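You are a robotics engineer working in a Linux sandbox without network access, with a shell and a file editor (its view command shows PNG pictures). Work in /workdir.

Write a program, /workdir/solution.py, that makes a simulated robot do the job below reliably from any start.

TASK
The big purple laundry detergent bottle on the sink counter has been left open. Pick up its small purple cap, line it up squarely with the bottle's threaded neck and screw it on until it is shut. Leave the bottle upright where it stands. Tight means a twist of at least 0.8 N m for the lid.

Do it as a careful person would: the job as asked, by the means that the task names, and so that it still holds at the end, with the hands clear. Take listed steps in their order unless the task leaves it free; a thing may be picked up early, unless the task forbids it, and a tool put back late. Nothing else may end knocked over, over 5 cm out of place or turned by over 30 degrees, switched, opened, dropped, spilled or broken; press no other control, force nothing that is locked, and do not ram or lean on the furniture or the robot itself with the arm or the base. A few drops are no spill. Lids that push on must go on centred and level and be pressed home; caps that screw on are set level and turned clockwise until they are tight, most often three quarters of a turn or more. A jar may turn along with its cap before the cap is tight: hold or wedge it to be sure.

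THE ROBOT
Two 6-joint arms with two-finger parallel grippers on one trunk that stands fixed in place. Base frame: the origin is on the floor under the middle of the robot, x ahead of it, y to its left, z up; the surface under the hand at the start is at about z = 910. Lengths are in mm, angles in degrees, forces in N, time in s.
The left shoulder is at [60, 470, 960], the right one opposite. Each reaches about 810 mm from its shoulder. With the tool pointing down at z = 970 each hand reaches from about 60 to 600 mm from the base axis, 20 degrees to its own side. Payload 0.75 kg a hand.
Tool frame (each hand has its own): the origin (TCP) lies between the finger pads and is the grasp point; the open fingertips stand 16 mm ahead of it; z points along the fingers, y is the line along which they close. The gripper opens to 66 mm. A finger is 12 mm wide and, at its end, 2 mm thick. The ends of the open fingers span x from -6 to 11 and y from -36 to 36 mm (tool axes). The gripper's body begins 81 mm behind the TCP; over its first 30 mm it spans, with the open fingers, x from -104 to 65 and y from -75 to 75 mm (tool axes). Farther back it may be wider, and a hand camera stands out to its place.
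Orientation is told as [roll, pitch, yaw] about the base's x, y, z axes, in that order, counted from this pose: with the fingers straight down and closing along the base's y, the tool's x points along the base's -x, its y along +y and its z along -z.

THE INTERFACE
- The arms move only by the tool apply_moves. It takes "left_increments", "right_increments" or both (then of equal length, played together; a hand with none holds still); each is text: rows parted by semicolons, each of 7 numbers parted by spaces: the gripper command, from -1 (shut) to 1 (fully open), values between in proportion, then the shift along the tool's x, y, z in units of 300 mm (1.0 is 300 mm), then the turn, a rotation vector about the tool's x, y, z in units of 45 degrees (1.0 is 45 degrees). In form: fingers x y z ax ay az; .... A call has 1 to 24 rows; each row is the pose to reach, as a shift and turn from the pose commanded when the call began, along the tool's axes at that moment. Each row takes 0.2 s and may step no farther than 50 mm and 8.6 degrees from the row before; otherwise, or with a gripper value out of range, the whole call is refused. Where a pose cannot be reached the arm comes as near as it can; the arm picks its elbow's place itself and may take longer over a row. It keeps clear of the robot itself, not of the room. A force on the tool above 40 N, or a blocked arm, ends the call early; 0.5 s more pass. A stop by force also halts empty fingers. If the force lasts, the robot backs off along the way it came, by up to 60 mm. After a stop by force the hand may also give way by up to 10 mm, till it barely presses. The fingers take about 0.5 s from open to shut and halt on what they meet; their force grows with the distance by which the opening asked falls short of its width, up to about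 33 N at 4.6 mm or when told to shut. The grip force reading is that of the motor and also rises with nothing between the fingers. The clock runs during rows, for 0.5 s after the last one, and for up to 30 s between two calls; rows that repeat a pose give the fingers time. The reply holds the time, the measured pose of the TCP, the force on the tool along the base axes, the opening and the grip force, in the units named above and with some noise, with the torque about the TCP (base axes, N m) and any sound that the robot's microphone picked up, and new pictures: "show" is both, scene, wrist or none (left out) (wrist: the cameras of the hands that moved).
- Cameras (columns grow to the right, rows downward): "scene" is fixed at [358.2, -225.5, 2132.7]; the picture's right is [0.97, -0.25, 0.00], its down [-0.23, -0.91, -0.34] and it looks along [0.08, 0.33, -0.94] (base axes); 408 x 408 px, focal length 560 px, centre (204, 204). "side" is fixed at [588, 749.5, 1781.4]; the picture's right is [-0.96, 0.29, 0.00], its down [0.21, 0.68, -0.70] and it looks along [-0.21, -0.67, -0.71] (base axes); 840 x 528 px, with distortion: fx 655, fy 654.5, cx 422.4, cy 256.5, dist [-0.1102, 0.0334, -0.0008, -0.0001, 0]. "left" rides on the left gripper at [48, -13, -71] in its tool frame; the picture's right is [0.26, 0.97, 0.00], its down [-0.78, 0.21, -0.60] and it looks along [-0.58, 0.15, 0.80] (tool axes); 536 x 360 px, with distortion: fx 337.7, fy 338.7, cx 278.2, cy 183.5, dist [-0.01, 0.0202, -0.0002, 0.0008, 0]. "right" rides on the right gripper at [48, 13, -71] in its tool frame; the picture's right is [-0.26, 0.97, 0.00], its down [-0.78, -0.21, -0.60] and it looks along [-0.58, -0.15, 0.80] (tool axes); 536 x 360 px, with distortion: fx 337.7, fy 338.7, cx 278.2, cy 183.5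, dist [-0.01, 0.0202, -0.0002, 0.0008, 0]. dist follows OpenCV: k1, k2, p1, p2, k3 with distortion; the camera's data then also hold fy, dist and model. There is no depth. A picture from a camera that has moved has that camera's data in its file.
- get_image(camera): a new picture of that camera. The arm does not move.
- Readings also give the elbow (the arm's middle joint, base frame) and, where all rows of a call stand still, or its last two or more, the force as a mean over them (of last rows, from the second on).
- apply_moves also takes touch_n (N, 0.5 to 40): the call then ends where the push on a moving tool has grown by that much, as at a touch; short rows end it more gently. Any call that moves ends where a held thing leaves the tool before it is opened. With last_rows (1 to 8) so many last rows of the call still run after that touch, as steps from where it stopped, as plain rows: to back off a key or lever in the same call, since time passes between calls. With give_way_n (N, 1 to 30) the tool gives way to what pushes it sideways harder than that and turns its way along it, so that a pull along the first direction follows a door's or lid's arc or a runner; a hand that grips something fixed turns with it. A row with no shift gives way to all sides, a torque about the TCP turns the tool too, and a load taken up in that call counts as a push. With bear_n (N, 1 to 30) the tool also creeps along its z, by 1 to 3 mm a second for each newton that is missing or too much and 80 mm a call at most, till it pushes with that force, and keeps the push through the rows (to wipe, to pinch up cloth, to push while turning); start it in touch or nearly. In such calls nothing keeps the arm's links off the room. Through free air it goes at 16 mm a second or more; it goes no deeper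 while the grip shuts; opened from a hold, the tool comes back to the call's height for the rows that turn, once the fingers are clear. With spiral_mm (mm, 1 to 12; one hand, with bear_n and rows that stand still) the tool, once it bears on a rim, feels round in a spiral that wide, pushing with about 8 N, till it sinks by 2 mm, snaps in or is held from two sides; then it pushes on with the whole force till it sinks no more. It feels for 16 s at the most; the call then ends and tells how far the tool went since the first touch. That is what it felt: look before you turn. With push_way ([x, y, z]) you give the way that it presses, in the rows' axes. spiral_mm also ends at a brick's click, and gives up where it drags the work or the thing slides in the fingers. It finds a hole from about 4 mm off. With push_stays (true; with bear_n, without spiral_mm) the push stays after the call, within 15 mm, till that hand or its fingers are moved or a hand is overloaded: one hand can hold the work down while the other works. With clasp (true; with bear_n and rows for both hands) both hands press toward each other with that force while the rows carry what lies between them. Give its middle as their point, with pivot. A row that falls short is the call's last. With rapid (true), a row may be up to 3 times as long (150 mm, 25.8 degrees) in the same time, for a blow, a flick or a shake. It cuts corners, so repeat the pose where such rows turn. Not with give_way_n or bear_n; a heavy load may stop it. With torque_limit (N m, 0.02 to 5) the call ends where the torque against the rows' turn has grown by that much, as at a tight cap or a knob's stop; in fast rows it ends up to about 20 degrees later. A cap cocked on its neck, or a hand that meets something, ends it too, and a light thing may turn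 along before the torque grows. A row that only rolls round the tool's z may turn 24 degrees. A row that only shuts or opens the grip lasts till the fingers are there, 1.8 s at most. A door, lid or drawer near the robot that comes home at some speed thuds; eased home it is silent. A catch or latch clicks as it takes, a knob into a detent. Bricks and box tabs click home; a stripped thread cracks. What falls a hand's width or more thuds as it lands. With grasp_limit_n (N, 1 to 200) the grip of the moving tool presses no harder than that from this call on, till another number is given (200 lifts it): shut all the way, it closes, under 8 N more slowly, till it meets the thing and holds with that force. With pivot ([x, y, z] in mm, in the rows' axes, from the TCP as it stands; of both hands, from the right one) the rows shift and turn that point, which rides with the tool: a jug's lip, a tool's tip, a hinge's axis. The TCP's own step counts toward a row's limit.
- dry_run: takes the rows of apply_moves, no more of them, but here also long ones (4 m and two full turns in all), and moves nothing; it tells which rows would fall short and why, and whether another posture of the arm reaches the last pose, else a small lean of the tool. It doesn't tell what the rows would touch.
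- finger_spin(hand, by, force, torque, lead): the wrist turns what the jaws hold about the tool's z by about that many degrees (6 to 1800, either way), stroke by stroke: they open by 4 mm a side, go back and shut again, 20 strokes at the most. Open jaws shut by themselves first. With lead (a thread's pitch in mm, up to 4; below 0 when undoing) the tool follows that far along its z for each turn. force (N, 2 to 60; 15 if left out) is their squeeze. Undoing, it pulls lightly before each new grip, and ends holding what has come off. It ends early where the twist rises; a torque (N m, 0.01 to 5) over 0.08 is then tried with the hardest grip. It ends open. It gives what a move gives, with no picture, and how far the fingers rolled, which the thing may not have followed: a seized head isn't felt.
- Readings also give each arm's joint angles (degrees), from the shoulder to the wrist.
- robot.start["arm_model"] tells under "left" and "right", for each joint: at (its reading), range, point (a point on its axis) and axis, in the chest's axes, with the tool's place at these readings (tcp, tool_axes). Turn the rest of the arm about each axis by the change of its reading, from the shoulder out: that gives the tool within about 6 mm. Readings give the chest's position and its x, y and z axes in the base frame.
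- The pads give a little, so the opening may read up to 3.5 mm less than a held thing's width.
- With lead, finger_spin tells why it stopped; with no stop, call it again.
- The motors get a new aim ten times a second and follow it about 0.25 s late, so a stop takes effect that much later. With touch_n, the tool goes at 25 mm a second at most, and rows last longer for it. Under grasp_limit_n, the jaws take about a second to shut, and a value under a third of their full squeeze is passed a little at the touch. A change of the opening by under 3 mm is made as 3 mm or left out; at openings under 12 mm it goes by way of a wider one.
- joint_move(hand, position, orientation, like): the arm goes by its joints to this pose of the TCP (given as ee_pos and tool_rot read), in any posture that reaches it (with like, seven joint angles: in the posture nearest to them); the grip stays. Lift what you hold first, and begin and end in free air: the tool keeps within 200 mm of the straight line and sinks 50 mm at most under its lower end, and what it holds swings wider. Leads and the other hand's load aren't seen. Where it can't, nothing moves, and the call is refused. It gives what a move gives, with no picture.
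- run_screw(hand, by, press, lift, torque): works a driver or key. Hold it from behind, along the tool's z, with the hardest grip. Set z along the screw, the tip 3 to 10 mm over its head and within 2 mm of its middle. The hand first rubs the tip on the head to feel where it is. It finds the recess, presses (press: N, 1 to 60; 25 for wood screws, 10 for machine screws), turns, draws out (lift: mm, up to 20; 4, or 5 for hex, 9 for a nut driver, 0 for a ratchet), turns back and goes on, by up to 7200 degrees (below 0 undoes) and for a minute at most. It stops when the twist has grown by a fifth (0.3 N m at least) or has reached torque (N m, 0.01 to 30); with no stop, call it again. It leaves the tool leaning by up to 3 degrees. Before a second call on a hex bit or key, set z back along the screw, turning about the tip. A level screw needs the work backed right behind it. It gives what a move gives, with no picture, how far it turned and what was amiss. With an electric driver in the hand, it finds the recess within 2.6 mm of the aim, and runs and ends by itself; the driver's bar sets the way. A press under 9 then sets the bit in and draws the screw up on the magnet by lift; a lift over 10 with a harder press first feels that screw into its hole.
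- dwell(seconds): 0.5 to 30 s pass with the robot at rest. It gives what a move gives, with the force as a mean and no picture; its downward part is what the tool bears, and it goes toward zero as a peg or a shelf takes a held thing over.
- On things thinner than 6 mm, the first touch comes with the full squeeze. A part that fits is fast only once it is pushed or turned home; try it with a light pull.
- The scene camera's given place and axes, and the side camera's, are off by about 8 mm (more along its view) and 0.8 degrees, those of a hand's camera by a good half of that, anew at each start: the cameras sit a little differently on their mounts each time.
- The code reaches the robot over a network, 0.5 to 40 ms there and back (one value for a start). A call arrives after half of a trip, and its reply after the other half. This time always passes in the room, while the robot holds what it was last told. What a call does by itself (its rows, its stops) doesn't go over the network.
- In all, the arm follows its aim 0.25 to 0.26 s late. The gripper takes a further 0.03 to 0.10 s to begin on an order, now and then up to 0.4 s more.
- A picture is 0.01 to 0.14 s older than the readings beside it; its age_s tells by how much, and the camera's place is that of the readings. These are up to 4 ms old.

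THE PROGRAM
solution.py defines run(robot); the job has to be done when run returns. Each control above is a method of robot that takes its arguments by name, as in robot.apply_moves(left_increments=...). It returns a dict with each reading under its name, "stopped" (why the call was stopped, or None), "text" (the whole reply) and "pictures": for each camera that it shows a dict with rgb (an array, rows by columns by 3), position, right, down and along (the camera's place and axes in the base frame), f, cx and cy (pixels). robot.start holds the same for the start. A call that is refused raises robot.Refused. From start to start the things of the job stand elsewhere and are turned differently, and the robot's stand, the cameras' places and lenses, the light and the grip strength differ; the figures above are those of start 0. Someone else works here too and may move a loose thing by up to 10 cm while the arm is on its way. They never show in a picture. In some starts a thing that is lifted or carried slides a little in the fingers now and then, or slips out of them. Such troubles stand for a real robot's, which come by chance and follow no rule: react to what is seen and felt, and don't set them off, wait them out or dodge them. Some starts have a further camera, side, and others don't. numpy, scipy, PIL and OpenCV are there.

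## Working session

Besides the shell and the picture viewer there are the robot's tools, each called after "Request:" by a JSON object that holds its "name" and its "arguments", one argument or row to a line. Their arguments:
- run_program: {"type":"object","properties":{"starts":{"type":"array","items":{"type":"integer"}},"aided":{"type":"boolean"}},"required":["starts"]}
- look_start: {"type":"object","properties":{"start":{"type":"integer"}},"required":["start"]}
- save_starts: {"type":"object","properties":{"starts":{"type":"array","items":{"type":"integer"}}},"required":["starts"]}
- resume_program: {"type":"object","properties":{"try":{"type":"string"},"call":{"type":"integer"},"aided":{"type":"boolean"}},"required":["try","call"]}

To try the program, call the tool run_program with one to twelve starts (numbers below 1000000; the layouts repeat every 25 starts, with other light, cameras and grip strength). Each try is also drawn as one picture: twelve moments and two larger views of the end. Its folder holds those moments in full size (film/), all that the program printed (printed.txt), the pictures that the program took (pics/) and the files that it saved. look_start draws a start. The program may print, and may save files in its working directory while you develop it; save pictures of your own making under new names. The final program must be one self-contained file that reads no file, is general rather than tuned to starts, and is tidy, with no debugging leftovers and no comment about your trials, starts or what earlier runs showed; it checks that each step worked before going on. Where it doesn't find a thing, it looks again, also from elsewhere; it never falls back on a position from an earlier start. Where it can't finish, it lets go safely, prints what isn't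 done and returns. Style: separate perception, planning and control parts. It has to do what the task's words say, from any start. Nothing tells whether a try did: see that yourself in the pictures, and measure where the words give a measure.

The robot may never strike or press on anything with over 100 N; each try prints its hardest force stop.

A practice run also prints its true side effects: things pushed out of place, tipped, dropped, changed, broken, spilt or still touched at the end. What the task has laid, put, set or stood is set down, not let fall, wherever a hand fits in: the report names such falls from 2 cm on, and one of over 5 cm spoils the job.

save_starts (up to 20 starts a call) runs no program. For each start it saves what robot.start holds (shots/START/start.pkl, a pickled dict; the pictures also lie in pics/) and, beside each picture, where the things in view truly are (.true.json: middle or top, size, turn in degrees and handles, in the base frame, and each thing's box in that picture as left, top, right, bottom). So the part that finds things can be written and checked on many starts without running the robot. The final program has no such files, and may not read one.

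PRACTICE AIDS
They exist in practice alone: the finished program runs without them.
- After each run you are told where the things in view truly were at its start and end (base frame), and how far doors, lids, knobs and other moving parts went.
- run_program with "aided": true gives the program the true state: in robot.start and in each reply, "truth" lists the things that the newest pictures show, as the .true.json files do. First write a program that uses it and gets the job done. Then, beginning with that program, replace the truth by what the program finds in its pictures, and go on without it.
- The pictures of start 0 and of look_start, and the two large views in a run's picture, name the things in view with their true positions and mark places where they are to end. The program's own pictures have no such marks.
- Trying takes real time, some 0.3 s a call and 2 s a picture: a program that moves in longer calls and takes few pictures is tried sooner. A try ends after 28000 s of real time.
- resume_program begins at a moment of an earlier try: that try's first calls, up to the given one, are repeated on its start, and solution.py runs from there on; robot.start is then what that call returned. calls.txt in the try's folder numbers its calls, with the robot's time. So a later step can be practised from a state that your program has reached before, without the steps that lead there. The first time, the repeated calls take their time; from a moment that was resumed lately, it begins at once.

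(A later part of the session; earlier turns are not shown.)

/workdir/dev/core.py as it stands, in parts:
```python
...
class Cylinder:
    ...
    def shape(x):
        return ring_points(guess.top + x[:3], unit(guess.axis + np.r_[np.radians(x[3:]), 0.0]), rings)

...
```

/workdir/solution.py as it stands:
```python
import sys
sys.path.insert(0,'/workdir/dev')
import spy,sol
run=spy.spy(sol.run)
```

```bash
cd /workdir; cat dev/src/5_job.py; cat dev/spy.py; cat dev/build.sh
```

```text
class Job:
    PASSING_PLACE = np.array([390.0, -95.0, COUNTER + 320])
    CARRYING_DIP = 15.0
    PICK_DEPTH, TURN_DEPTH = 4.0, 16.0
    STAND_OFF = 55.0
    HANDLE_WINDOW = (-18.0, 28.0)
    TIGHT, ENOUGH = 1.15, 0.9

    def __init__(self, robot):
        self.robot = robot
        readings = dict(robot.start)
        self.left = Arm(robot, readings, "left")
        self.right = Arm(robot, readings, "right", planar=True)
        self.bottle = self.cap = self.neck = self.clutter = None
        self.dip = self.home = self.home_yaw = self.stand = None
        self.seated = self.braced = False

    # Looking

    def fixed_view(self, camera="scene"):
        return View(self.robot.get_image(camera=camera)["pictures"][camera])

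    def views_of_counter(self):
        for camera in ("scene", "side"):
            if camera in self.robot.start["pictures"]:
                yield self.fixed_view(camera)
        for heading in (35, 15, 55):
            position = self.right.links.shoulder + 380 * direction(heading) + 300 * UP
            self.right.go(position, slant(heading, 65), within=8)
            yield self.right.look()

    def survey(self):
        """Find the bottle and the loose cap."""
        bottle = None
        for view in self.views_of_counter():
            bottle = bottle or find_bottle(view)
            if not bottle:
                continue
            if self.clutter is None:
                self.clutter = clutter_around(view, bottle)
            cap = find_cap(view, bottle)
            if cap:
                self.bottle, self.cap = bottle, cap
                return
        raise Trouble("the cap is not to be seen" if bottle else "the bottle is not to be seen")

    def see_bottle(self, yaws):
        """Measure the bottle's place and yaw from the right hand and from above; gives the latter view."""
        for _ in range(3):
            aimed_at = self.bottle.foot
            self.right.go(*watch_pose(self.right.links, aimed_at), within=10)
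            views = [self.right.look(), self.fixed_view()]
            bottle = fit_bottle(views, aimed_at, yaws, self.seated)
            if bottle.match < 0.6:
                self.bottle = find_bottle(views[1]) or self.bottle
                continue
            self.bottle = fit_bottle(views, bottle.foot, bottle.yaw + np.arange(-6, 7, 2), self.seated)
            if norm((bottle.foot - aimed_at) * LEVEL) < 55:
                return views[1]
        raise Trouble("the bottle is not to be seen")

    def see_held_cap(self, arm):
        """Measure how the cap sits in the hand; gives the view."""
        view = arm.look()
        for span in (8, 22):
            cap = locate_cylinder(view, arm.cap(), CAP_RINGS, span, tilt_spread=6)
            if not arm.holds_cap():
                break
            if cap.seen > 0.35:
                arm.note_cap(cap)
                return view
        raise Trouble(f"the cap is not to be seen in the {arm.hand} hand")

    def see_seated_cap(self):
        for span in (20, 45):
            cap = locate_cylinder(self.left.look(), self.cap, SEATED_RINGS, span)
            if cap.seen > 0.4:
                self.cap = cap
                return
        raise Trouble("the cap is not to be seen on the bottle")

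    # Bringing the cap to the bottle

    def prepare(self):
        """Measure the hands' cameras and joints."""
        for arm in (self.left, self.right):
            arm.sync()
            for dip in (35, 45, 25):
                arm.go(*arm.links.facing(rest_pose(arm.links)[0], dip), within=8)
                if arm.calibrate():
                    break
            else:
                raise Trouble(f"the {arm.hand} camera does not show the fingers")
            arm.look()
        for swing in (28, -32, 0):
            self.left.go(*rest_pose(self.left.links, swing), within=8)
            self.left.look()

    def pick_cap(self):
        right = self.right
        for back, rise, steeper, within in ((100, 100, 12, 8), (45, 25, 0, 3), (15, 8, 0, 1.5)):
            for _ in range(3):
                aimed_at, dip = self.cap.top, picking_dip(right.links, self.cap.top)
                right.go(*right.links.facing(aimed_at + rise * UP, dip + steeper, back), within=within)
                cap = find_cap(right.look(), self.bottle, [aimed_at])
                if not cap:
                    raise Trouble("the cap is no longer where it was")
                self.cap = cap
                if norm(cap.top - aimed_at) < 0.4 * back + 6:
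                    break
                right.go(right.pose()[0] * LEVEL + UP * (COUNTER + 140), within=10)
        right.go(*right.links.facing(self.cap.top - self.PICK_DEPTH * UP, dip), step=5)
        right.note_cap(self.cap)
        right.set_grip(-1)
        right.move(right.pose()[0] + 14 * UP, step=2.5)
        right.move(*right.links.facing(self.cap.top + 50 * UP, dip, 20), step=10)
        if not right.holds_cap():
            raise Trouble("the cap was not picked up")

    def pass_cap(self):
        """Pass the cap from the right hand to the left, whose fingers go in flat under the right ones."""
        left, right, place = self.left, self.right, self.PASSING_PLACE
        left.links.planar, dip = True, picking_dip(right.links, self.cap.top)
        left.go(*left.links.facing(place, self.CARRYING_DIP + 15, 120), within=8)
        outward = min(right.links.distance(place), right.links.distance(self.bottle.foot) - 170)
        below = right.links.shoulder * LEVEL + outward * direction(right.links.heading(right.pose()[0]))
        for position in (below + UP * (COUNTER + 160), below + UP * place[2], place):
            right.go(*right.links.facing(position, dip), within=8)
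            if not right.holds_cap():
                raise Trouble("the cap has left the right hand")
        self.see_held_cap(right)
        cap = right.cap()
        depth = np.clip((cap.top - right.pose()[0]) @ cap.axis + 20, 20, 27)
        for back, steeper, span, within in ((62, 8, 35, 3), (32, 2, 10, 1.2), (4, 0, 8, 1.5)):
            cap = locate_cylinder(left.look(), cap, CAP_RINGS, span, tilt_spread=4)
            if cap.seen < 0.3 or not right.holds_cap():
                raise Trouble("the cap is not to be seen in the right hand")
            position, axes = left.links.facing(cap.top - depth * cap.axis, self.CARRYING_DIP + steeper, back)
            left.go(position, tilt_onto(UP, cap.axis) @ axes, step=8, within=within)
        left.note_cap(cap)
        left.set_grip(-1)
        if not left.holds_cap():
            left.set_grip(1)
            left.move(*left.links.facing(position, self.CARRYING_DIP, 60), step=8)
            raise Trouble("the left hand missed the cap")
        right.relax()
        right.set_grip(1)
        position, axes = right.pose()
        right.move(position - 20 * axes[:, 2] - 15 * direction(right.links.heading(position)), step=8)
        right.go(*right.links.facing(position + 25 * UP, 50, 130), within=10)
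        left.go(*left.links.facing(place + 20 * UP, 30, 140), within=10)

    def holding(self, top, dip=None):
        """The left hand's pose that has the cap's top here: with the cap upright, or at the given dip."""
        axes = slant(self.left.links.heading(top), dip or self.CARRYING_DIP)
        if dip is None:
            axes = tilt_onto(axes @ self.left.held.axis, UP) @ axes
        return top - axes @ self.left.held.top, axes

    def find_neck(self):
        """Look at the neck under the held cap; gives the place of the cap's top when it rests on the thread."""
        left, lift = self.left, UP * (THREAD_TOP - RIM_HEIGHT + CAP_HEIGHT)
        neck = Cylinder(self.bottle.foot * LEVEL + UP * (COUNTER + RIM_HEIGHT))
        for back, rise, dip, span in ((135, 25, 32, 40), (75, 8, 28, 12)):
            top = left.links.facing(neck.top + lift + rise * UP, dip, back)[0]
            left.go(*self.holding(top, dip), within=4)
            neck = locate_cylinder(self.see_held_cap(left), neck, NECK_RINGS, span)
            if neck.seen < 0.5:
                raise Trouble("the neck is not to be seen")
        return neck.top + lift

    def line_up(self, touch):
        """Bring the cap over the neck; the right hand's camera checks from the side how far out it is."""
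        left, out = self.left, direction(self.left.links.heading(touch))
        left.go(*self.holding(touch + 16 * UP - 55 * out), within=4)
        self.see_held_cap(left)
        for weight in (0.6, 0.4, 0.3, 0.2):
            left.go(*self.holding(touch + 10 * UP), step=10, within=1)
            self.see_held_cap(left)
            view, top = self.right.look(), left.cap().top
            neck = locate_cylinder(view, Cylinder(self.bottle.foot + RIM_HEIGHT * UP), NECK_RINGS, 15)
            guess = neck.top + top - touch + UP * (THREAD_TOP - RIM_HEIGHT + CAP_HEIGHT)
            cap = locate_cylinder(view, Cylinder(guess), CAP_RINGS, 10)
            if min(neck.seen, cap.seen) > 0.3:
                sight = heading_of(neck.top - view.origin)
                across = direction(sight + 90)
                aside = np.radians(wrap(heading_of(cap.top - view.origin) - sight)) * norm(neck.top - view.origin)
                touch = touch + weight * out * ((top - touch) @ across - aside) / (out @ across)
            if norm((top - touch) * LEVEL) < 1.2:
                break
        return touch

    def slip_on(self, touch):
        """Lower the cap; if it stands on the neck's edge, circle lightly until it sinks. Tells whether it did."""
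        left = self.left
        left.move(*self.holding(touch - 12 * UP), step=2, loaded=True)
        for radius in (1.5, 3.0, 4.5):
            if left.cap().top[2] < touch[2] - 7:
                break
            left.follow([self.holding(p) for p in circle(touch - 14 * UP, UP, radius, 16)], loaded=True)
        if left.cap().top[2] > touch[2] - 7:
            return False
        seat = left.cap().top * LEVEL + UP * (touch[2] - THREAD_TOP - CAP_HEIGHT + SEATED_TOP)
        left.move(*self.holding(seat - 6 * UP), step=3, loaded=True)
        return left.cap().top[2] < seat[2] + 12

    def seat_cap(self):
        """Set the cap over the neck and leave it there; plan where the bottle can be turned and held."""
        left = self.left
        overhead = self.see_bottle(np.arange(0, 360, 10))
        touch = self.find_neck()
        if self.home is None:
            self.home, self.home_yaw = touch, self.bottle.yaw
            clutter = self.clutter - fit_bottle([overhead], self.bottle.foot, [self.bottle.yaw]).foot
            self.stand = touch + turning_shift(self.right.links, self.bottle.foot, clutter)
        if not self.slip_on(self.line_up(touch)):
            left.move(left.pose()[0] * LEVEL + UP * self.holding(touch + 20 * UP)[0][2], step=4, loaded=True)
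            raise Trouble("the cap did not go over the neck")
        self.seated, self.dip = True, screwing_dip(left.links, self.bottle.foot)
        self.leave_cap()

    def put_cap_on(self):
        if not self.left.holds_cap():
            if not self.right.holds_cap():
                self.withdraw()
                self.survey()
                self.pick_cap()
            self.pass_cap()
        self.seat_cap()

    # Turning the seated cap

    def at_cap(self, heading, back=0.0):
        return (self.cap.top - self.TURN_DEPTH * UP - back * direction(heading),
                slant(heading, self.dip + 6 * back / self.STAND_OFF))

    def hand_heading(self):
        return heading_of(self.left.pose(self.left.goal)[1][:, 1]) - 90

    def swing_to(self, heading):
        """Swing the open hand round the cap, well clear of it."""
        self.left.links.planar, now = False, self.hand_heading()
        headings = np.linspace(now, now + wrap(heading - now), 2 + int(abs(wrap(heading - now)) / 4))[1:]
        self.left.follow([self.at_cap(h, self.STAND_OFF) for h in headings])

    def take_cap(self, heading):
        left = self.left
        self.swing_to(heading)
        for _ in range(3):
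            self.see_seated_cap()
            left.go(*self.at_cap(heading, 30), step=12)
            left.go(*self.at_cap(heading), step=8, within=2)
            left.note_cap(self.cap)
            left.held.top[1] = 0
            left.set_grip(-1)
            if left.holds_cap():
                return
            self.leave_cap()
        raise Trouble("the cap could not be gripped")

    def leave_cap(self):
        left = self.left
        left.relax()
        left.set_grip(1)
        self.cap, heading = Cylinder(left.cap().top), self.hand_heading()
        left.move(left.pose()[0] - 28 * direction(heading), step=7)
        left.move(*self.at_cap(heading, self.STAND_OFF), step=12)

    def twist(self, angle, toward=None):
        """Turn the gripped cap about its upright axis, anticlockwise by angle, and lead it toward a place."""
        left = self.left
        position, axes = left.pose(left.goal)
        top = position + axes @ left.held.top
        shift = np.zeros(3) if toward is None else (toward - top) * LEVEL
        count = 1 + int(max(abs(angle) / 2.5, norm(shift) / 3))
        turns = [(s, turn(UP * angle * s) @ axes) for s in np.arange(1, count + 1) / count]
        return left.follow([(top + shift * s - r @ left.held.top, r) for s, r in turns], loaded=True)

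    def slide_to(self, place):
        """Slide the bottle by its gripped cap."""
        for _ in range(4):
            miss = (place - self.left.cap().top) * LEVEL
            if norm(miss) < 3:
                break
            self.left.move(self.left.pose(self.left.goal)[0] + miss, step=4, loaded=True)

    def swing_limit(self):
        places = (self.cap.top, self.stand * LEVEL + self.cap.top * UP)
        return min(widest_swing(self.left.links, top - self.TURN_DEPTH * UP, self.dip) for top in places)

    def stroke(self, angle):
        """One stroke of at most this angle, after which the bottle is measured again."""
        angle = np.clip(angle, -2 * self.swing_limit(), 2 * self.swing_limit())
        self.take_cap(self.left.links.heading(self.cap.top) - angle / 2)
        self.twist(angle, self.stand)
        self.slide_to(self.stand)
        self.leave_cap()
        self.see_bottle(self.bottle.yaw + np.arange(min(angle, 0) - 18, max(angle, 0) + 19, 6))

    def present_handle(self):
        """Screw on until the bottle, which turns along once the cap is snug, offers its handle to the right hand."""
        self.stroke(-60)
        for _ in range(20):
            angle = handle_angle(self.right.links, self.bottle)
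            if self.HANDLE_WINDOW[0] < angle < self.HANDLE_WINDOW[1]:
                return
            self.stroke(-((angle - 5) % 360))
        raise Trouble("the handle did not come round")

    def hold_handle(self):
        right = self.right
        for _ in range(3):
            dip = holding_dip(right.links, self.bottle.handle)
            right.go(*right.links.facing(self.bottle.handle, dip, 110), within=5)
            seen = fit_bottle([right.look()], self.bottle.foot, [self.bottle.yaw], capped=True)
            handle = seen.handle if seen.match > 0.7 else self.bottle.handle
            self.braced = True
            right.set_grip(0.64)
            right.go(*right.links.facing(handle, dip, 35), within=2)
            right.go(*right.links.facing(handle, dip), step=7, within=3)
            right.set_grip(-1)
            if 2 * HANDLE_RADIUS - 8 < right.gap() < 2 * HANDLE_RADIUS + 5:
                return
            self.leave_handle()
            self.see_bottle(self.bottle.yaw + np.arange(-30, 31, 6))
        raise Trouble("the handle could not be gripped")

    def leave_handle(self):
        right = self.right
        right.relax()
        right.set_grip(0.64)
        position, axes = right.pose()
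        right.move(position - 45 * axes[:, 2], step=8)
        right.move(position - 110 * axes[:, 2])
        right.set_grip(1)
        self.braced = False

    def idle_twists(self, headings):
        """What the left arm's own friction adds to the twist that it reads at each heading after the first."""
        twists = []
        for heading in headings:
            self.swing_to(heading)
            twists.append(self.left.reading("torque")[2])
        return np.convolve(np.pad(twists[1:], 1, "edge"), np.ones(3) / 3, "valid")

    def hard_stroke(self, heading, idle_twists, step):
        """Turn in small steps until the cap is tight, while the right hand leans against it; gives the twists."""
        left, right = self.left, self.right
        self.take_cap(heading)
        right.relax()
        rest, lean, twists = right.angles()[0], 0.0, [0.0]
        for idle in idle_twists:
            if twists[-1] > self.TIGHT or not self.twist(-step):
                break
            twists.append(left.reading("torque")[2] - idle)
            push = np.clip(2 * (rest - right.angles()[0]), -0.8, 0.8)
            if twists[-1] <= self.TIGHT and abs(push) > 0.2 and abs(lean + push) < 4.5:
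                lean += push
                right.command([right.aim + np.eye(6)[0] * push * s for s in (0.5, 1, 1)])
        left.relax()
        right.relax()
        self.leave_cap()
        return twists

    def tighten(self, step=4.0):
        """Where the fingers slip before the full twist, it will do that they keep up enough for a long way."""
        facing = self.left.links.heading(self.cap.top)
        headings = np.arange(facing + 15, facing - self.swing_limit() - 1, -step)
        idle_twists, enough = self.idle_twists(headings), 0
        for _ in range(12):
            twists = np.array(self.hard_stroke(headings[0], idle_twists, step))
            enough += (twists > self.ENOUGH).sum()
            if twists[-1] > self.TIGHT or enough >= 8:
                return
        raise Trouble("the cap did not get tight")

    def screw_tight(self):
        self.present_handle()
        self.hold_handle()
        self.tighten()
        self.leave_handle()

    def put_back(self):
        """Turn the bottle as it stood, by its tight cap, and slide it back."""
        self.see_bottle(self.bottle.yaw + np.arange(-48, 25, 6))
        for _ in range(8):
            angle = wrap(self.home_yaw - self.bottle.yaw)
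            if abs(angle) <= 8:
                if norm((self.cap.top - self.home) * LEVEL) <= 8:
                    return
                self.stand = self.home
            self.stroke(angle)
        raise Trouble("the bottle is not back in its place")

    # The whole job

    def withdraw(self):
        """Take both hands, open, to their resting poses."""
        for arm in (self.left, self.right):
            (position, axes), rest = arm.pose(), rest_pose(arm.links)
            if arm.grip < 1:
                arm.set_grip(1)
            if norm(position - rest[0]) > 40:
                arm.move(position - 50 * unit(axes[:, 2] * LEVEL) + UP * max(0, rest[0][2] - position[2]))
                arm.go(*rest, within=20)

    def free_bottle(self):
        if self.seated and self.left.grip < 1:
            self.leave_cap()
        if self.braced:
            self.leave_handle()

    def insist(self, step, tries):
        for left_over in reversed(range(tries)):
            try:
                return step()
            except (Trouble, self.robot.Refused) as trouble:
                print(f"Trouble: {trouble}.")
                self.free_bottle()
                if not left_over:
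                    raise

    def do(self):
        self.insist(self.survey, 2)
        self.insist(self.prepare, 2)
        self.insist(self.put_cap_on, 7)
        self.insist(self.screw_tight, 3)
        self.insist(self.put_back, 3)
        self.withdraw()


def run(robot):
    Job(robot).do()
"""dev-only: run dev/sol.py with logging"""
import sys,pickle,time,traceback,functools,numpy as np
sys.path.insert(0,'/workdir/dev')
import sol,lib,cv2
np.set_printoptions(precision=1,suppress=True,linewidth=220)
class Rec:
    def __init__(s,robot,base=0): s.r=robot;s.start=robot.start;s.Refused=robot.Refused;s.log=[s.slim(robot.start)];s.last={};s.base=base;s.T=lib.things(robot.start)
    def slim(s,r):
        r=dict(r)
        if r.get('pictures'): r['pictures']={k:{**p,'rgb':cv2.imencode('.jpg',p['rgb'][:,:,::-1],[1,96])[1]} for k,p in r['pictures'].items()}
        return r
    @property
    def n(s): return s.base+len(s.log)-1
    def __getattr__(s,n):
        if n.startswith('__'): raise AttributeError(n)
        def f(**kw):
            r=getattr(s.r,n)(**kw);s.log.append({**s.slim(r),'call':(n,kw)})
            for h in [h for h in('left','right') if h+'_increments' in kw or kw.get('hand')==h]:
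                R=lib.rpy2R(r[h+'_tool_rot']);o=' '.join(f'{k}={v}' for k,v in kw.items() if 'incre' not in k and k not in('hand','position','orientation'))
                print('#%d t%.0f %s n%d p%s ypr%s F%s T%s g%.1f/%.0f q%s %s'%(s.n,r['t'],h[0],kw.get(h+'_increments','').count(';')+1,r[h+'_ee_pos'],lib.ypr(R),np.round(r[h+'_force']).astype(int),r[h+'_torque'],r[h+'_finger_gap'],r[h+'_grip_force'],np.round(r[h+'_joint angles']).astype(int)[[0,1,3,4,5,6]],o))
            if r.get('stopped'): print('!',s.n,'STOP',r['stopped'][:200])
            ex=[l for l in r['text'].split('\n') if l and not l.startswith(('t:','left_','right_','chest','left joints','right joints','taken','stopped in')) and 'stops so far' not in l]
            if ex and n!='get_image' and not(n=='joint_move' and s.n<12): print('!',s.n,'TXT',' | '.join(ex)[:300])
            if r.get('pictures') and 'truth' in r:
                s.T={**s.T,**lib.things(r)};s.log[-1]['T']=s.T
                cur={k:(t['centre'],t['yaw'],t['tilt']) for k,t in s.T.items()}
                if cur!=s.last: print('T',s.n,' '.join(f'{k[:3]} {[int(a) for a in v[0]]} y{v[1]:.0f} t{v[2]}' for k,v in sorted(cur.items())),'rel %.0f'%sol.wrap(cur['lid'][1]-cur['laundry detergent'][1]) if len(cur)==2 else '')
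                s.last=cur
            return r
        return f
def patch(R):
    def wrapf(owner,name,fmt):
        fn=getattr(owner,name)
        @functools.wraps(fn)
        def g(*a,**k):
            out=fn(*a,**k);t=fmt(out,*a,**k)
            if t: print(t)
            return out
        setattr(owner,name,g)
    def keep(kind,view,**k):
        R.fits.append(dict(kind=kind,n=getattr(view,'n',None),cam=getattr(view,'cam',None),origin=view.origin,axes=view.axes,T=R.T,**k))
    R.fits=[]
    init=sol.View.__init__
    def vinit(s,p):
        init(s,p);s.n=R.n;s.cam=next(iter(R.log[-1].get('pictures') or {None:0}))
    sol.View.__init__=vinit
    names={sol.CAP_RINGS:'cap',sol.SEATED_RINGS:'seated',sol.NECK_RINGS:'neck'}
    def cyl(o,view,g,rings,*a,**k):
        keep(names[rings],view,guess=g.top,top=o.top,axis=o.axis,seen=o.seen)
        t=R.T.get('laundry detergent' if names[rings]=='neck' else 'lid');e=''
        if t: e='err%s'%(o.top-np.r_[t['centre'][:2],1162 if names[rings]=='neck' else t['centre'][2]+20])
        return f'v {view.n} {view.cam} {names[rings]} {o.top} moved{o.top-g.top} tilt{o.axis[:2]*57.3} seen {o.seen:.2f} {e}'
    wrapf(sol,'locate_cylinder',cyl)
    def bot(o,views,foot,yaws,*a,**k):
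        for v in views: keep('bottle',v,foot=o.foot,yaw=o.yaw,capped=(a[0] if a else k.get('capped',False)),nyaw=len(yaws))
        t=R.T.get('laundry detergent');e=''
        if t: e='err%s %.0f'%(o.foot-np.r_[t['centre'][:2],910],sol.wrap(o.yaw-t['yaw']))
        return f'v {views[0].n} bottle {o.foot} yaw {o.yaw:.0f} match {o.match:.2f} {e}'
    wrapf(sol,'fit_bottle',bot)
    wrapf(sol,'fit_mount',lambda o,v,p,*a:f'v mount {o[0]-p} seen {o[2]:.2f}')
    wrapf(sol,'level_correction',lambda o,*a:f'l {R.n} corr {o[0]} sd {np.sqrt(np.trace(o[1])):.2f}')
    wrapf(sol,'turning_shift',lambda o,l,f,c:f'v shift {o} clutter {len(c)}')
    wrapf(sol.Arm,'go',lambda o,s,p,*a,**k:f'g {R.n} {s.hand[0]} miss {s.pose()[0]-p} lag {s.lag[0]}{s.lag[1]}')
    def step(name):
        fn=getattr(sol.Job,name)
        def g(s,*a,**k):
            print(f'== {R.n} {name}',*[np.round(x,1) for x in a if np.ndim(x)==0 or len(x)==3 and name!='hard_stroke'])
            if name in TOP: R.states[R.n,name]=state(s)
            o=fn(s,*a,**k)
            if name in('hard_stroke','slip_on'): print('=>',R.n,name,np.round(np.array(o,float),2).tolist())
            return o
        setattr(sol.Job,name,g)
    R.states={}
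    for n in TOP+['stroke','find_neck','line_up','slip_on','hard_stroke']:
        if hasattr(sol.Job,n): step(n)
TOP='survey prepare pick_cap pass_cap seat_cap present_handle hold_handle tighten leave_handle put_back withdraw'.split()
def state(j):
    return pickle.dumps(({k:v for k,v in j.__dict__.items() if k not in('robot','left','right')},[{k:v for k,v in a.__dict__.items() if k not in('robot','readings')} for a in(j.left,j.right)]))
def restore(R,run,call):
    d=pickle.load(open(f'/workdir/runs/{run}/spy.pkl','rb'));job,arms=pickle.loads([v for (n,_),v in d['states'].items() if n==call][0])
    now=R.start;first=load(run)[0];R.start=first;j=sol.Job(R);j.__dict__.update(job)
    for a,x in zip((j.left,j.right),arms):a.__dict__.update(x)
    last=[r for r in d['log'][:call-d['base']+1] if 'left_ee_pos' in r][-1]
    j.left.readings.update({k:v for k,v in {**last,**now}.items() if k!='pictures'});R.log[0]['first']=d['log'][0].get('first',d['log'][0])
    return j
def unpack(r):
    return {**r,'pictures':{k:{**p,'rgb':cv2.imdecode(p['rgb'],1)[:,:,::-1].copy()} for k,p in r['pictures'].items()}} if r.get('pictures') else r
def load(run):
    l=pickle.load(open(f'/workdir/runs/{run}/spy.pkl','rb'))['log'];return [unpack(l[0].get('first',l[0]))]
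def spy(fn,base=0):
    def run(robot):
        so=sys.stdout;sys.stdout=open('out.txt','w');R=Rec(robot,base);patch(R);t0=time.time()
        try: fn(R)
        except Exception as e: traceback.print_exc(file=sys.stdout);print('EXC',repr(e),'at',R.n,file=so)
        print('== end',R.n,'real %.0fs'%(time.time()-t0))
        sys.stdout.flush();sys.stdout=so;pickle.dump(dict(log=R.log,fits=R.fits,states=R.states,base=base),open('spy.pkl','wb'))
    return run
#!/bin/bash
# build.sh [final] : dev/src -> dev/sol.py ; solution.py = spy wrapper or the pure file
cd /workdir; cat dev/src/*.py > dev/sol.py; python3 -m pyflakes dev/sol.py 2>/dev/null; python3 -c "import sys;sys.path.insert(0,'dev');import sol"
if [ "$1" = final ]; then cp dev/sol.py solution.py; else printf "import sys\nsys.path.insert(0,'/workdir/dev')\nimport spy,sol\nrun=spy.spy(sol.run)\n" > solution.py; fi
```

```bash
cd /workdir; cat dev/clear.py; cat dev/lib.py | head -60; grep -n "==" runs/024_start{0,2,5,6,7}/out.txt | cut -c1-90
```

```text
import sys,numpy as np
sys.path.insert(0,'/workdir/dev');import sol
from scipy.optimize import linprog
def finger(side,gap):
    P=[]
    for z,x0,x1,th in((16.4,-2.6,7,2),(-14,-7.5,13.6,14.4),(-60,-15,23.6,33)):
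        P+=[(x,side*(gap/2+t),z) for x in(x0,x1) for t in(0,th)]
    return np.array(P)
def need(dr,dl,th,sr=0,sl=0):
    """least depth difference (left below right) without contact"""
    R=sol.slant(0,dr);L=sol.slant(-th,dl);best=-99
    for a in(-1,1):
        for b in(-1,1):
            A=finger(a,56)@R.T-sr*sol.direction(0);B=finger(b,66)@L.T-sl*sol.direction(-th);n=len(A)
            r=linprog(np.r_[A[:,2],-B[:,2]],A_eq=np.r_[np.c_[A[:,:2].T,-B[:,:2].T],[[1]*n+[0]*n,[0]*n+[1]*n]],b_eq=[0,0,1,1])
            if r.success: best=max(best,-r.fun)
    return best
for dr in(40,50,55,60,70):
    for dl in(15,25): print(dr,dl,[round(need(dr,dl,t),1) for t in(80,90,100,110,120,135,150)],'short',[round(need(dr,dl,t,0,6),1) for t in(90,100,110,120)])
import numpy as np, pickle, json
from scipy.spatial.transform import Rotation as Rot
R0=np.diag([-1.,1,-1])
def rpy2R(r): return Rot.from_euler('xyz',r,degrees=True).as_matrix()@R0
def R2rpy(R): return Rot.from_matrix(R@R0).as_euler('xyz',degrees=True)
def slant(yaw,alpha,roll=0):
    return Rot.from_euler('z',yaw,degrees=True).as_matrix()@Rot.from_euler('y',-(90-alpha),degrees=True).as_matrix()@R0@Rot.from_euler('z',roll,degrees=True).as_matrix()
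def ypr(R):
    z=R[:,2]; yaw=np.degrees(np.arctan2(-R[0,1],R[1,1])); al=np.degrees(np.arcsin(-z[2])); ro=np.degrees(np.arcsin(R[2,1]))
    return np.round([yaw,al,ro],1)
class Arm:
    def __init__(s,rb,hand,log):
        s.rb=rb;s.h=hand;s.log=log; s.last=rb.start
        s.p=np.array(rb.start[hand+'_ee_pos']);s.R=rpy2R(rb.start[hand+'_tool_rot']);s.g=1.
    def meas(s,r=None):
        r=r or s.last
        return np.array(r[s.h+'_ee_pos']),rpy2R(r[s.h+'_tool_rot'])
    def send(s,poses,tag='',**kw):
        rows=[]
        for p,R,g in poses:
            d=s.R.T@(p-s.p)/300; w=Rot.from_matrix(s.R.T@R).as_rotvec(degrees=True)/45
            rows.append(' '.join('%.5f'%v for v in [g,*d,*w]))
        r=s.rb.apply_moves(**{s.h+'_increments':'; '.join(rows)},**kw)
        s.p,s.R,s.g=poses[-1]; s.note(r,tag)
        return r
    def note(s,r,tag=''):
        s.last=r; s.log.append(r); p,R=s.meas(); h=s.h
        print('#%d %s t=%.1f %s p=%s ypr=%s e=%s er=%s F=%s T=%s gap=%.1f gf=%.1f q=%s stop=%s'%(len(s.log),tag,r['t'],h[0],p,ypr(R),np.round(p-s.p,1),np.round(Rot.from_matrix(R@s.R.T).as_rotvec(degrees=True),1),r[h+'_force'],r[h+'_torque'],r[h+'_finger_gap'],r[h+'_grip_force'],np.round(r[h+'_joint angles']).astype(int)[[0,1,3,4,5,6]],r['stopped']))
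    def go(s,p,R=None,g=None,step=30,dstep=6,hold=1,tag='',**kw):
        p=np.array(p,float);R=s.R if R is None else R;g=s.g if g is None else g
        w=Rot.from_matrix(s.R.T@R).as_rotvec()
        n=int(max(1,np.ceil(np.linalg.norm(p-s.p)/step),np.ceil(np.degrees(np.linalg.norm(w))/dstep)))
        poses=[(s.p+(p-s.p)*k/n,s.R@Rot.from_rotvec(w*k/n).as_matrix(),g) for k in range(1,n+1)]+[(p,R,g)]*hold
        while poses:
            k2=dict(kw)
            if len(poses)>24:k2.pop('show',None)
            r=s.send(poses[:24],tag,**k2);poses=poses[24:]
            if r['stopped']:break
        return r
def things(r,names=('lid','laundry detergent')):
    return {t['name']:t for t in r.get('truth',[]) if t['name'] in names}
def pt(r):
    for k,t in things(r).items(): print('    ',k,t['centre'],'yaw',t['yaw'],'tilt',t['tilt'],t['foot_top_z'],{a:b for a,b in t.items() if a not in('name','centre','yaw','tilt','foot_top_z','size','box','handles')})

class Kin:
    IDX=[0,1,3,4,5,6]
    def __init__(s,start,h):
        m=start['arm_model'][h];I=s.IDX;o=np.array(start['chest position'])
        s.at=np.array(m['at'])[I];s.pt=np.array(m['point'])[I]+o;s.ax=np.array(m['axis'])[I];s.ax/=np.linalg.norm(s.ax,axis=1)[:,None]
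        s.tcp=np.array(m['tcp'])+o;s.R=Rot.from_matrix(np.array(m['tool_axes']).T).as_matrix();s.rng=np.array(m['range'])[I]
    def fk(s,q,jac=False):
        R=np.eye(3);t=np.zeros(3);A=[];P=[]
        for a,p,d in zip(s.ax,s.pt,np.radians(q-s.at)):
            A.append(R@a);P.append(R@p+t);Ri=Rot.from_rotvec(a*d).as_matrix();t=t+R@(p-Ri@p);R=R@Ri
        x=R@s.tcp+t
        if not jac:return x,R@s.R
        A=np.array(A);return x,R@s.R,np.vstack([np.cross(A,x-np.array(P)).T*np.pi/180,A.T])
    def ik(s,p,R,q):
        q=np.array(q,float)
        for i in range(30):
runs/024_start0/out.txt:1:== 0 survey
runs/024_start0/out.txt:5:== 1 prepare
runs/024_start0/out.txt:32:== 15 withdraw
runs/024_start0/out.txt:33:== 15 survey
runs/024_start0/out.txt:36:== 16 pick_cap
runs/024_start0/out.txt:66:== 32 pass_cap
runs/024_start0/out.txt:81:== 37 pass_cap
runs/024_start0/out.txt:96:== 42 pass_cap
runs/024_start0/out.txt:134:== 60 seat_cap
runs/024_start0/out.txt:142:== 63 find_neck
runs/024_start0/out.txt:159:== 67 line_up [ 549.8  193.7 1234.3]
runs/024_start0/out.txt:177:== 73 slip_on [ 549.2  194.  1234.3]
runs/024_start0/out.txt:212:== end 77 real 189s
runs/024_start2/out.txt:1:== 0 survey
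runs/024_start2/out.txt:5:== 1 prepare
runs/024_start2/out.txt:33:== 15 withdraw
runs/024_start2/out.txt:34:== 15 survey
runs/024_start2/out.txt:37:== 16 pick_cap
runs/024_start2/out.txt:59:== 27 pass_cap
runs/024_start2/out.txt:102:== 49 seat_cap
runs/024_start2/out.txt:110:== 52 find_neck
runs/024_start2/out.txt:137:== 66 line_up [ 406.2  142.9 1236.6]
runs/024_start2/out.txt:159:== 76 slip_on [ 406.6  142.5 1236.6]
runs/024_start2/out.txt:200:== end 79 real 183s
runs/024_start5/out.txt:1:== 0 survey
runs/024_start5/out.txt:5:== 1 prepare
runs/024_start5/out.txt:32:== 15 withdraw
runs/024_start5/out.txt:33:== 15 survey
runs/024_start5/out.txt:36:== 16 pick_cap
runs/024_start5/out.txt:57:== 26 pass_cap
runs/024_start5/out.txt:100:== 49 seat_cap
runs/024_start5/out.txt:108:== 52 find_neck
runs/024_start5/out.txt:132:== 63 line_up [ 500.7  108.1 1233.8]
runs/024_start5/out.txt:155:== 74 slip_on [ 501.2  107.7 1233.8]
runs/024_start5/out.txt:190:== end 78 real 184s
runs/024_start6/out.txt:1:== 0 survey
runs/024_start6/out.txt:5:== 1 prepare
runs/024_start6/out.txt:33:== 15 withdraw
runs/024_start6/out.txt:34:== 15 survey
runs/024_start6/out.txt:37:== 16 pick_cap
runs/024_start6/out.txt:63:== 31 pass_cap
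runs/024_start6/out.txt:106:== 54 seat_cap
runs/024_start6/out.txt:114:== 57 find_neck
runs/024_start6/out.txt:131:== 61 line_up [ 634.1  140.5 1235.8]
runs/024_start6/out.txt:167:== 78 slip_on [ 632.3  141.6 1235.8]
runs/024_start6/out.txt:202:== end 82 real 194s
runs/024_start7/out.txt:1:== 0 survey
runs/024_start7/out.txt:5:== 1 prepare
runs/024_start7/out.txt:32:== 15 withdraw
runs/024_start7/out.txt:33:== 15 survey
runs/024_start7/out.txt:36:== 16 pick_cap
runs/024_start7/out.txt:62:== 29 pass_cap
runs/024_start7/out.txt:106:== 51 seat_cap
runs/024_start7/out.txt:114:== 54 find_neck
runs/024_start7/out.txt:131:== 58 line_up [ 616.3  163.5 1233.1]
runs/024_start7/out.txt:149:== 63 slip_on [ 615.8  163.8 1233.1]
runs/024_start7/out.txt:184:== end 67 real 162s
```

```bash
cd /workdir; awk '/== .* pass_cap/,/== .* seat_cap/' runs/024_start2/out.txt | grep -v '^l ' | cut -c1-210 | tail -42
```

```text
== 27 pass_cap
#28 t45 l n21 p[331.8, 3.5, 1226.4] ypr[-57.6  29.   -3.9] F[ -8  16 -13] T[-0.3, -0.17, 0.0] g66.0/0 q[60  2 75  0 42  4] 
g 28 l miss [ 1.  -0.2 -4.7] lag [-0.1 -2.6 -0.9  0.1 -0.6 -0.1][0.1 0.  0.2 0.2 0.  0.1]
#29 t47 r n7 p[447.1, -153.9, 1074.2] ypr[46.3 54.9 -4.9] F[13 12  3] T[0.18, -0.27, -0.02] g55.6/33 q[39  5 88  0 52 -8] 
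g 29 r miss [-1.3  0.6 -1.2] lag [-0.1 -2.4 -0.9 -0.1 -0.4 -0.1][ 0.  -0.3 -0.2  0.2  0.4 -0. ]
#30 t50 r n10 p[447.3, -156.8, 1234.8] ypr[46.1 55.4 -4.7] F[-18 -14 -21] T[0.25, -0.25, 0.03] g55.6/33 q[39 15 42  0 89 -9] 
g 30 r miss [-0.3 -0.2 -0.3] lag [-0.1 -2.4 -0.7 -0.1 -0.4 -0.1][ 0.  -0.4 -0.2  0.2  0.2  0.2]
#31 t52 r n6 p[391.0, -98.0, 1234.7] ypr[54.8 55.2 -4.5] F[-12 -16 -20] T[0.25, -0.16, 0.04] g55.6/33 q[48 14 43  0 88 -8] 
g 31 r miss [-0.1 -0.6 -0.4] lag [-0.1 -2.4 -0.8 -0.1 -0.4 -0.1][ 0.  -0.3 -0.2  0.2  0.2  0.1]
#32 t52 r n1 p[391.0, -97.9, 1234.9] ypr[54.8 55.2 -4.5] F[-12 -16 -19] T[0.26, -0.17, 0.07] g55.6/33 q[48 14 43  0 88 -8] show=wrist
T 32 lau [416, 144, 1051] y-33 t0 lid [390, -103, 1219] y100 t0 rel 133
v 32 right cap [ 388.9  -95.3 1233.3] moved[-0.7  0.3 -0. ] tilt[-0.4  0.7] seen 0.42 err[-1.1  7.7 -5.7]
#33 t53 l n1 p[331.6, 2.5, 1227.8] ypr[-57.8  28.9  -3.9] F[-4  9 -6] T[-0.22, -0.09, -0.02] g66.0/0 q[60  3 74  0 42  4] show=wrist
v 33 left cap [ 382.  -104.3 1242.9] moved[-6.9 -9.   9.6] tilt[-0.3 -0.1] seen 0.82 err[-8.  -1.3  3.9]
#34 t56 l n10 p[361.4, -51.0, 1216.6] ypr[-58.6  21.5  -3.2] F[-8 18 -9] T[0.32, 0.26, -0.05] g66.0/0 q[60 12 69  0 31  4] 
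g 34 l miss [ 1.5 -0.6 -2.4] lag [-0.1 -2.6 -0.9  0.1 -0.6 -0.2][ 0.1 -0.1  0.2  0.2  0.   0.1]
#35 t57 l n1 p[361.4, -51.2, 1216.9] ypr[-58.6  21.5  -3.2] F[-8 17 -9] T[0.32, 0.21, 0.0] g66.0/0 q[60 12 69  0 31  4] show=wrist
v 35 left cap [ 378.5 -104.5 1244. ] moved[-3.5 -0.2  1.1] tilt[-0.2  0.2] seen 0.83 err[-11.5  -1.5   5. ]
#36 t58 l n6 p[375.2, -74.8, 1219.6] ypr[-59.2  15.2  -3.5] F[-10  16  -8] T[0.34, 0.26, -0.02] g66.0/0 q[60 16 67  1 23  3] 
#37 t60 l n3 p[376.0, -72.8, 1221.2] ypr[-58.8  14.7  -3.3] F[ 11 -20   8] T[0.23, 0.08, 0.04] g66.0/0 q[60 16 67 -1 22  4] 
g 37 l miss [0.5 0.7 0.8] lag [-0.1 -2.6 -0.8  0.3 -0.5  0.2][ 0.1 -0.3  0.1 -0.3  0.  -0.1]
#38 t60 l n1 p[375.9, -72.8, 1221.3] ypr[-58.8  14.7  -3.3] F[ 10 -19   9] T[0.27, 0.14, -0.04] g66.0/0 q[60 15 67 -1 22  4] show=wrist
T 38 lau [416, 144, 1051] y-33 t0 lid [390, -102, 1219] y100 t0 rel 133
v 38 left cap [ 377.4 -104.2 1244.7] moved[-1.1  0.3  0.7] tilt[0.  0.1] seen 0.78 err[-12.6  -2.2   5.7]
#39 t62 l n6 p[390.0, -96.4, 1217.7] ypr[-58.8  13.8  -3.1] F[-15  22 -14] T[-0.33, -0.3, -0.04] g66.0/0 q[60 22 59  0 23  4] 
#40 t63 l n3 p[389.7, -97.2, 1219.7] ypr[-59.2  13.4  -2.8] F[  8 -16   3] T[0.33, -0.1, -0.01] g66.0/0 q[60 22 59  0 23  3] 
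g 40 l miss [ 0.7 -0.4 -1.3] lag [-0.1 -2.6 -0.8  0.3 -0.5  0.3][ 0.1 -0.3  0.1  0.  -0.1 -0.1]
#41 t65 l n1 p[389.0, -97.3, 1219.9] ypr[-59.3  13.3  -1.4] F[ 5 -8  0] T[0.29, -0.29, -0.02] g56.2/32 q[60 22 59 -1 23  2] 
#42 t66 r n2 p[392.4, -98.4, 1237.4] ypr[53.7 54.7 -4. ] F[1 2 2] T[-0.41, 0.49, 0.06] g55.4/33 q[48 14 42  0 88 -7] 
#43 t67 r n1 p[395.3, -101.5, 1238.1] ypr[53.2 54.6 -4.2] F[ 8  4 11] T[-0.25, 0.81, 0.29] g65.0/0 q[48 14 42  0 88 -7] 
#44 t69 r n7 p[378.2, -120.7, 1254.7] ypr[53.6 54.8 -3.9] F[14 17 18] T[0.03, -0.09, -0.14] g65.5/0 q[48 10 44  0 90 -7] 
#45 t70 r n7 p[351.4, -142.5, 1255.2] ypr[52.6 51.8 -2.8] F[-10 -11 -17] T[0.16, -0.28, -0.04] g65.5/0 q[48 -1 60  1 82 -6] 
! 45 STOP stopped in row 4 (right hand): the force on the tool passed its limit at 40 N (the readings are from after the stop) (hand on the other arm); the commanded pose is now the measured one
#46 t72 r n6 p[308.6, -197.1, 1268.2] ypr[53.2 48.2 -5.2] F[ 8 10 14] T[-0.21, 0.33, 0.03] g65.5/0 q[ 48 -15  75   0  79  -8] 
g 46 r miss [-0.   1.6  5.8] lag [-0.2 -2.7 -0.8  0.  -0.4 -0.2][ 0.  -0.3  0.4  0.1  0.2  0.1]
#47 t74 l n9 p[309.7, 5.9, 1235.4] ypr[-60.1  29.8  -3.1] F[  8 -16  10] T[-0.3, -0.24, 0.05] g55.9/32 q[62  1 75  0 44  3] 
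#48 t75 l n3 p[319.5, 13.9, 1237.2] ypr[-58.6  29.9  -3.3] F[ 1 -2 -7] T[-0.15, -0.18, 0.05] g55.9/32 q[60  0 75  0 45  3] 
#49 t76 l n3 p[324.5, 18.0, 1241.4] ypr[-57.7  29.6  -3.3] F[ -1   1 -11] T[-0.36, -0.16, -0.05] g55.9/32 q[60  0 74  0 45  4] 
g 49 l miss [-3.4 -6.7 -9.3] lag [-2.4 -3.4 -1.1  0.1 -0.5  0.3][ 0.1 -0.3 -0.2  0.   0.1  0.4]
== 49 seat_cap
```

```bash
cd /workdir; cat dev/ls.py; grep -n "right cap" runs/024_start7/out.txt | cut -c1-60; ls runs/024_start2/ runs/024_start2/film; python3 dev/clear.py
```

```text
import sys,cv2,numpy as np,pickle,glob
# usage: ls.py run cols scale call[:cam] ...   -> dev/m0.png
d=pickle.load(open(glob.glob(f'/workdir/runs/*{sys.argv[1]}')[-1]+'/spy.pkl','rb'));log=d['log'];cols,sc=int(sys.argv[2]),float(sys.argv[3]);ims=[]
for a in sys.argv[4:]:
    k,_,cam=a.partition(':')
    for c,p in log[int(k)-d['base']]['pictures'].items():
        if cam and c!=cam: continue
        im=cv2.imdecode(p['rgb'],1)
        if c in('left','right'): im=im[::-1,::-1]
        s=sc*360/im.shape[0]
        im=cv2.resize(np.ascontiguousarray(im),None,fx=s,fy=s,interpolation=cv2.INTER_AREA if s<1 else cv2.INTER_CUBIC)
        cv2.putText(im,f'{k} {c}',(4,16),0,0.5,(0,255,255),1);ims.append(im)
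H=max(i.shape[0] for i in ims);W=max(i.shape[1] for i in ims)
ims=[cv2.copyMakeBorder(i,0,H-i.shape[0],0,W-i.shape[1],0) for i in ims]
while len(ims)%cols:ims.append(np.zeros_like(ims[0]))
cv2.imwrite('/workdir/dev/m0.png',np.vstack([np.hstack(ims[r:r+cols]) for r in range(0,len(ims),cols)]))
42:v 18 right cap [572.1   4.3 944.2] moved[-2.1 10.9 -5.8] 
49:v 22 right cap [569.4   6.7 947.7] moved[-2.7  2.4  3.5] 
55:v 25 right cap [569.3   5.7 947.1] moved[-0.1 -1.  -0.6] 
56:v 25 right cap [569.3   5.7 947.1] moved[10.3  9.  -2.9] 
74:v 34 right cap [ 389.4  -95.2 1230.6] moved[-0.5 -0.2 -0.
148:v 63 right cap [ 625.3  177.7 1240.5] moved[ 1.  -0.3  0
runs/024_start2/:
calls.txt
film
film.png
out.txt
pics
printed.txt
solution.py
spy.pkl

runs/024_start2/film:
00_0s.png
01_5s.png
02_18s.png
03_29s.png
04_41s.png
05_52s.png
06_65s.png
07_75s.png
08_86s.png
09_98s.png
10_109s.png
11_121s.png
40 15 [19.7, 21.8, 21.9, 21.9, 21.9, 21.8, 21.4] short [19.1, 19.2, 19.2, 19.2]
40 25 [29.1, 33.3, 31.7, 30.2, 28.8, 27.0, 25.2] short [29.4, 27.6, 26.1, 24.8]
50 15 [10.6, 15.3, 17.1, 18.5, 19.5, 20.4, 20.7] short [12.6, 14.4, 15.8, 16.8]
50 25 [20.4, 26.5, 27.0, 26.7, 26.3, 25.6, 24.4] short [23.2, 22.9, 22.6, 22.3]
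55 15 [5.4, 11.7, 14.5, 16.6, 18.2, 19.7, 20.4] short [9.0, 11.8, 13.9, 15.5]
55 25 [15.3, 22.5, 24.5, 24.9, 25.1, 24.8, 24.0] short [19.7, 20.4, 20.8, 21.0]
60 15 [-0.7, 7.6, 11.7, 14.7, 16.9, 19.1, 20.1] short [4.9, 9.0, 12.0, 14.2]
60 25 [9.4, 18.0, 21.7, 23.0, 23.7, 24.1, 23.6] short [15.7, 17.6, 18.9, 19.7]
70 15 [-17.0, -3.0, 4.6, 10.0, 13.9, 17.8, 19.6] short [-5.7, 1.9, 7.3, 11.2]
70 25 [-6.4, 6.0, 15.1, 18.5, 20.9, 22.7, 22.8] short [5.9, 11.0, 14.5, 16.8]
```

```bash
cd /workdir; python3 - <<'E'
import cv2,numpy as np
a=cv2.imread('runs/024_start2/film/06_65s.png');print(a.shape)
E
python3 dev/ls.py 024_start7 2 1.3 63:right 34:right; cp dev/m0.png dev/m1.png; python3 -c "
import cv2,numpy as np
a=cv2.imread('/workdir/runs/024_start2/film/06_65s.png');b=cv2.imread('/workdir/dev/m1.png')
a=cv2.resize(a,None,fx=b.shape[1]/a.shape[1]*0.7,fy=b.shape[1]/a.shape[1]*0.7,interpolation=cv2.INTER_CUBIC)
a=cv2.copyMakeBorder(a,0,0,0,b.shape[1]-a.shape[1],0)
cv2.imwrite('/workdir/dev/m0.png',np.vstack([b,a]))"
```

```text
(400, 640, 3)
```

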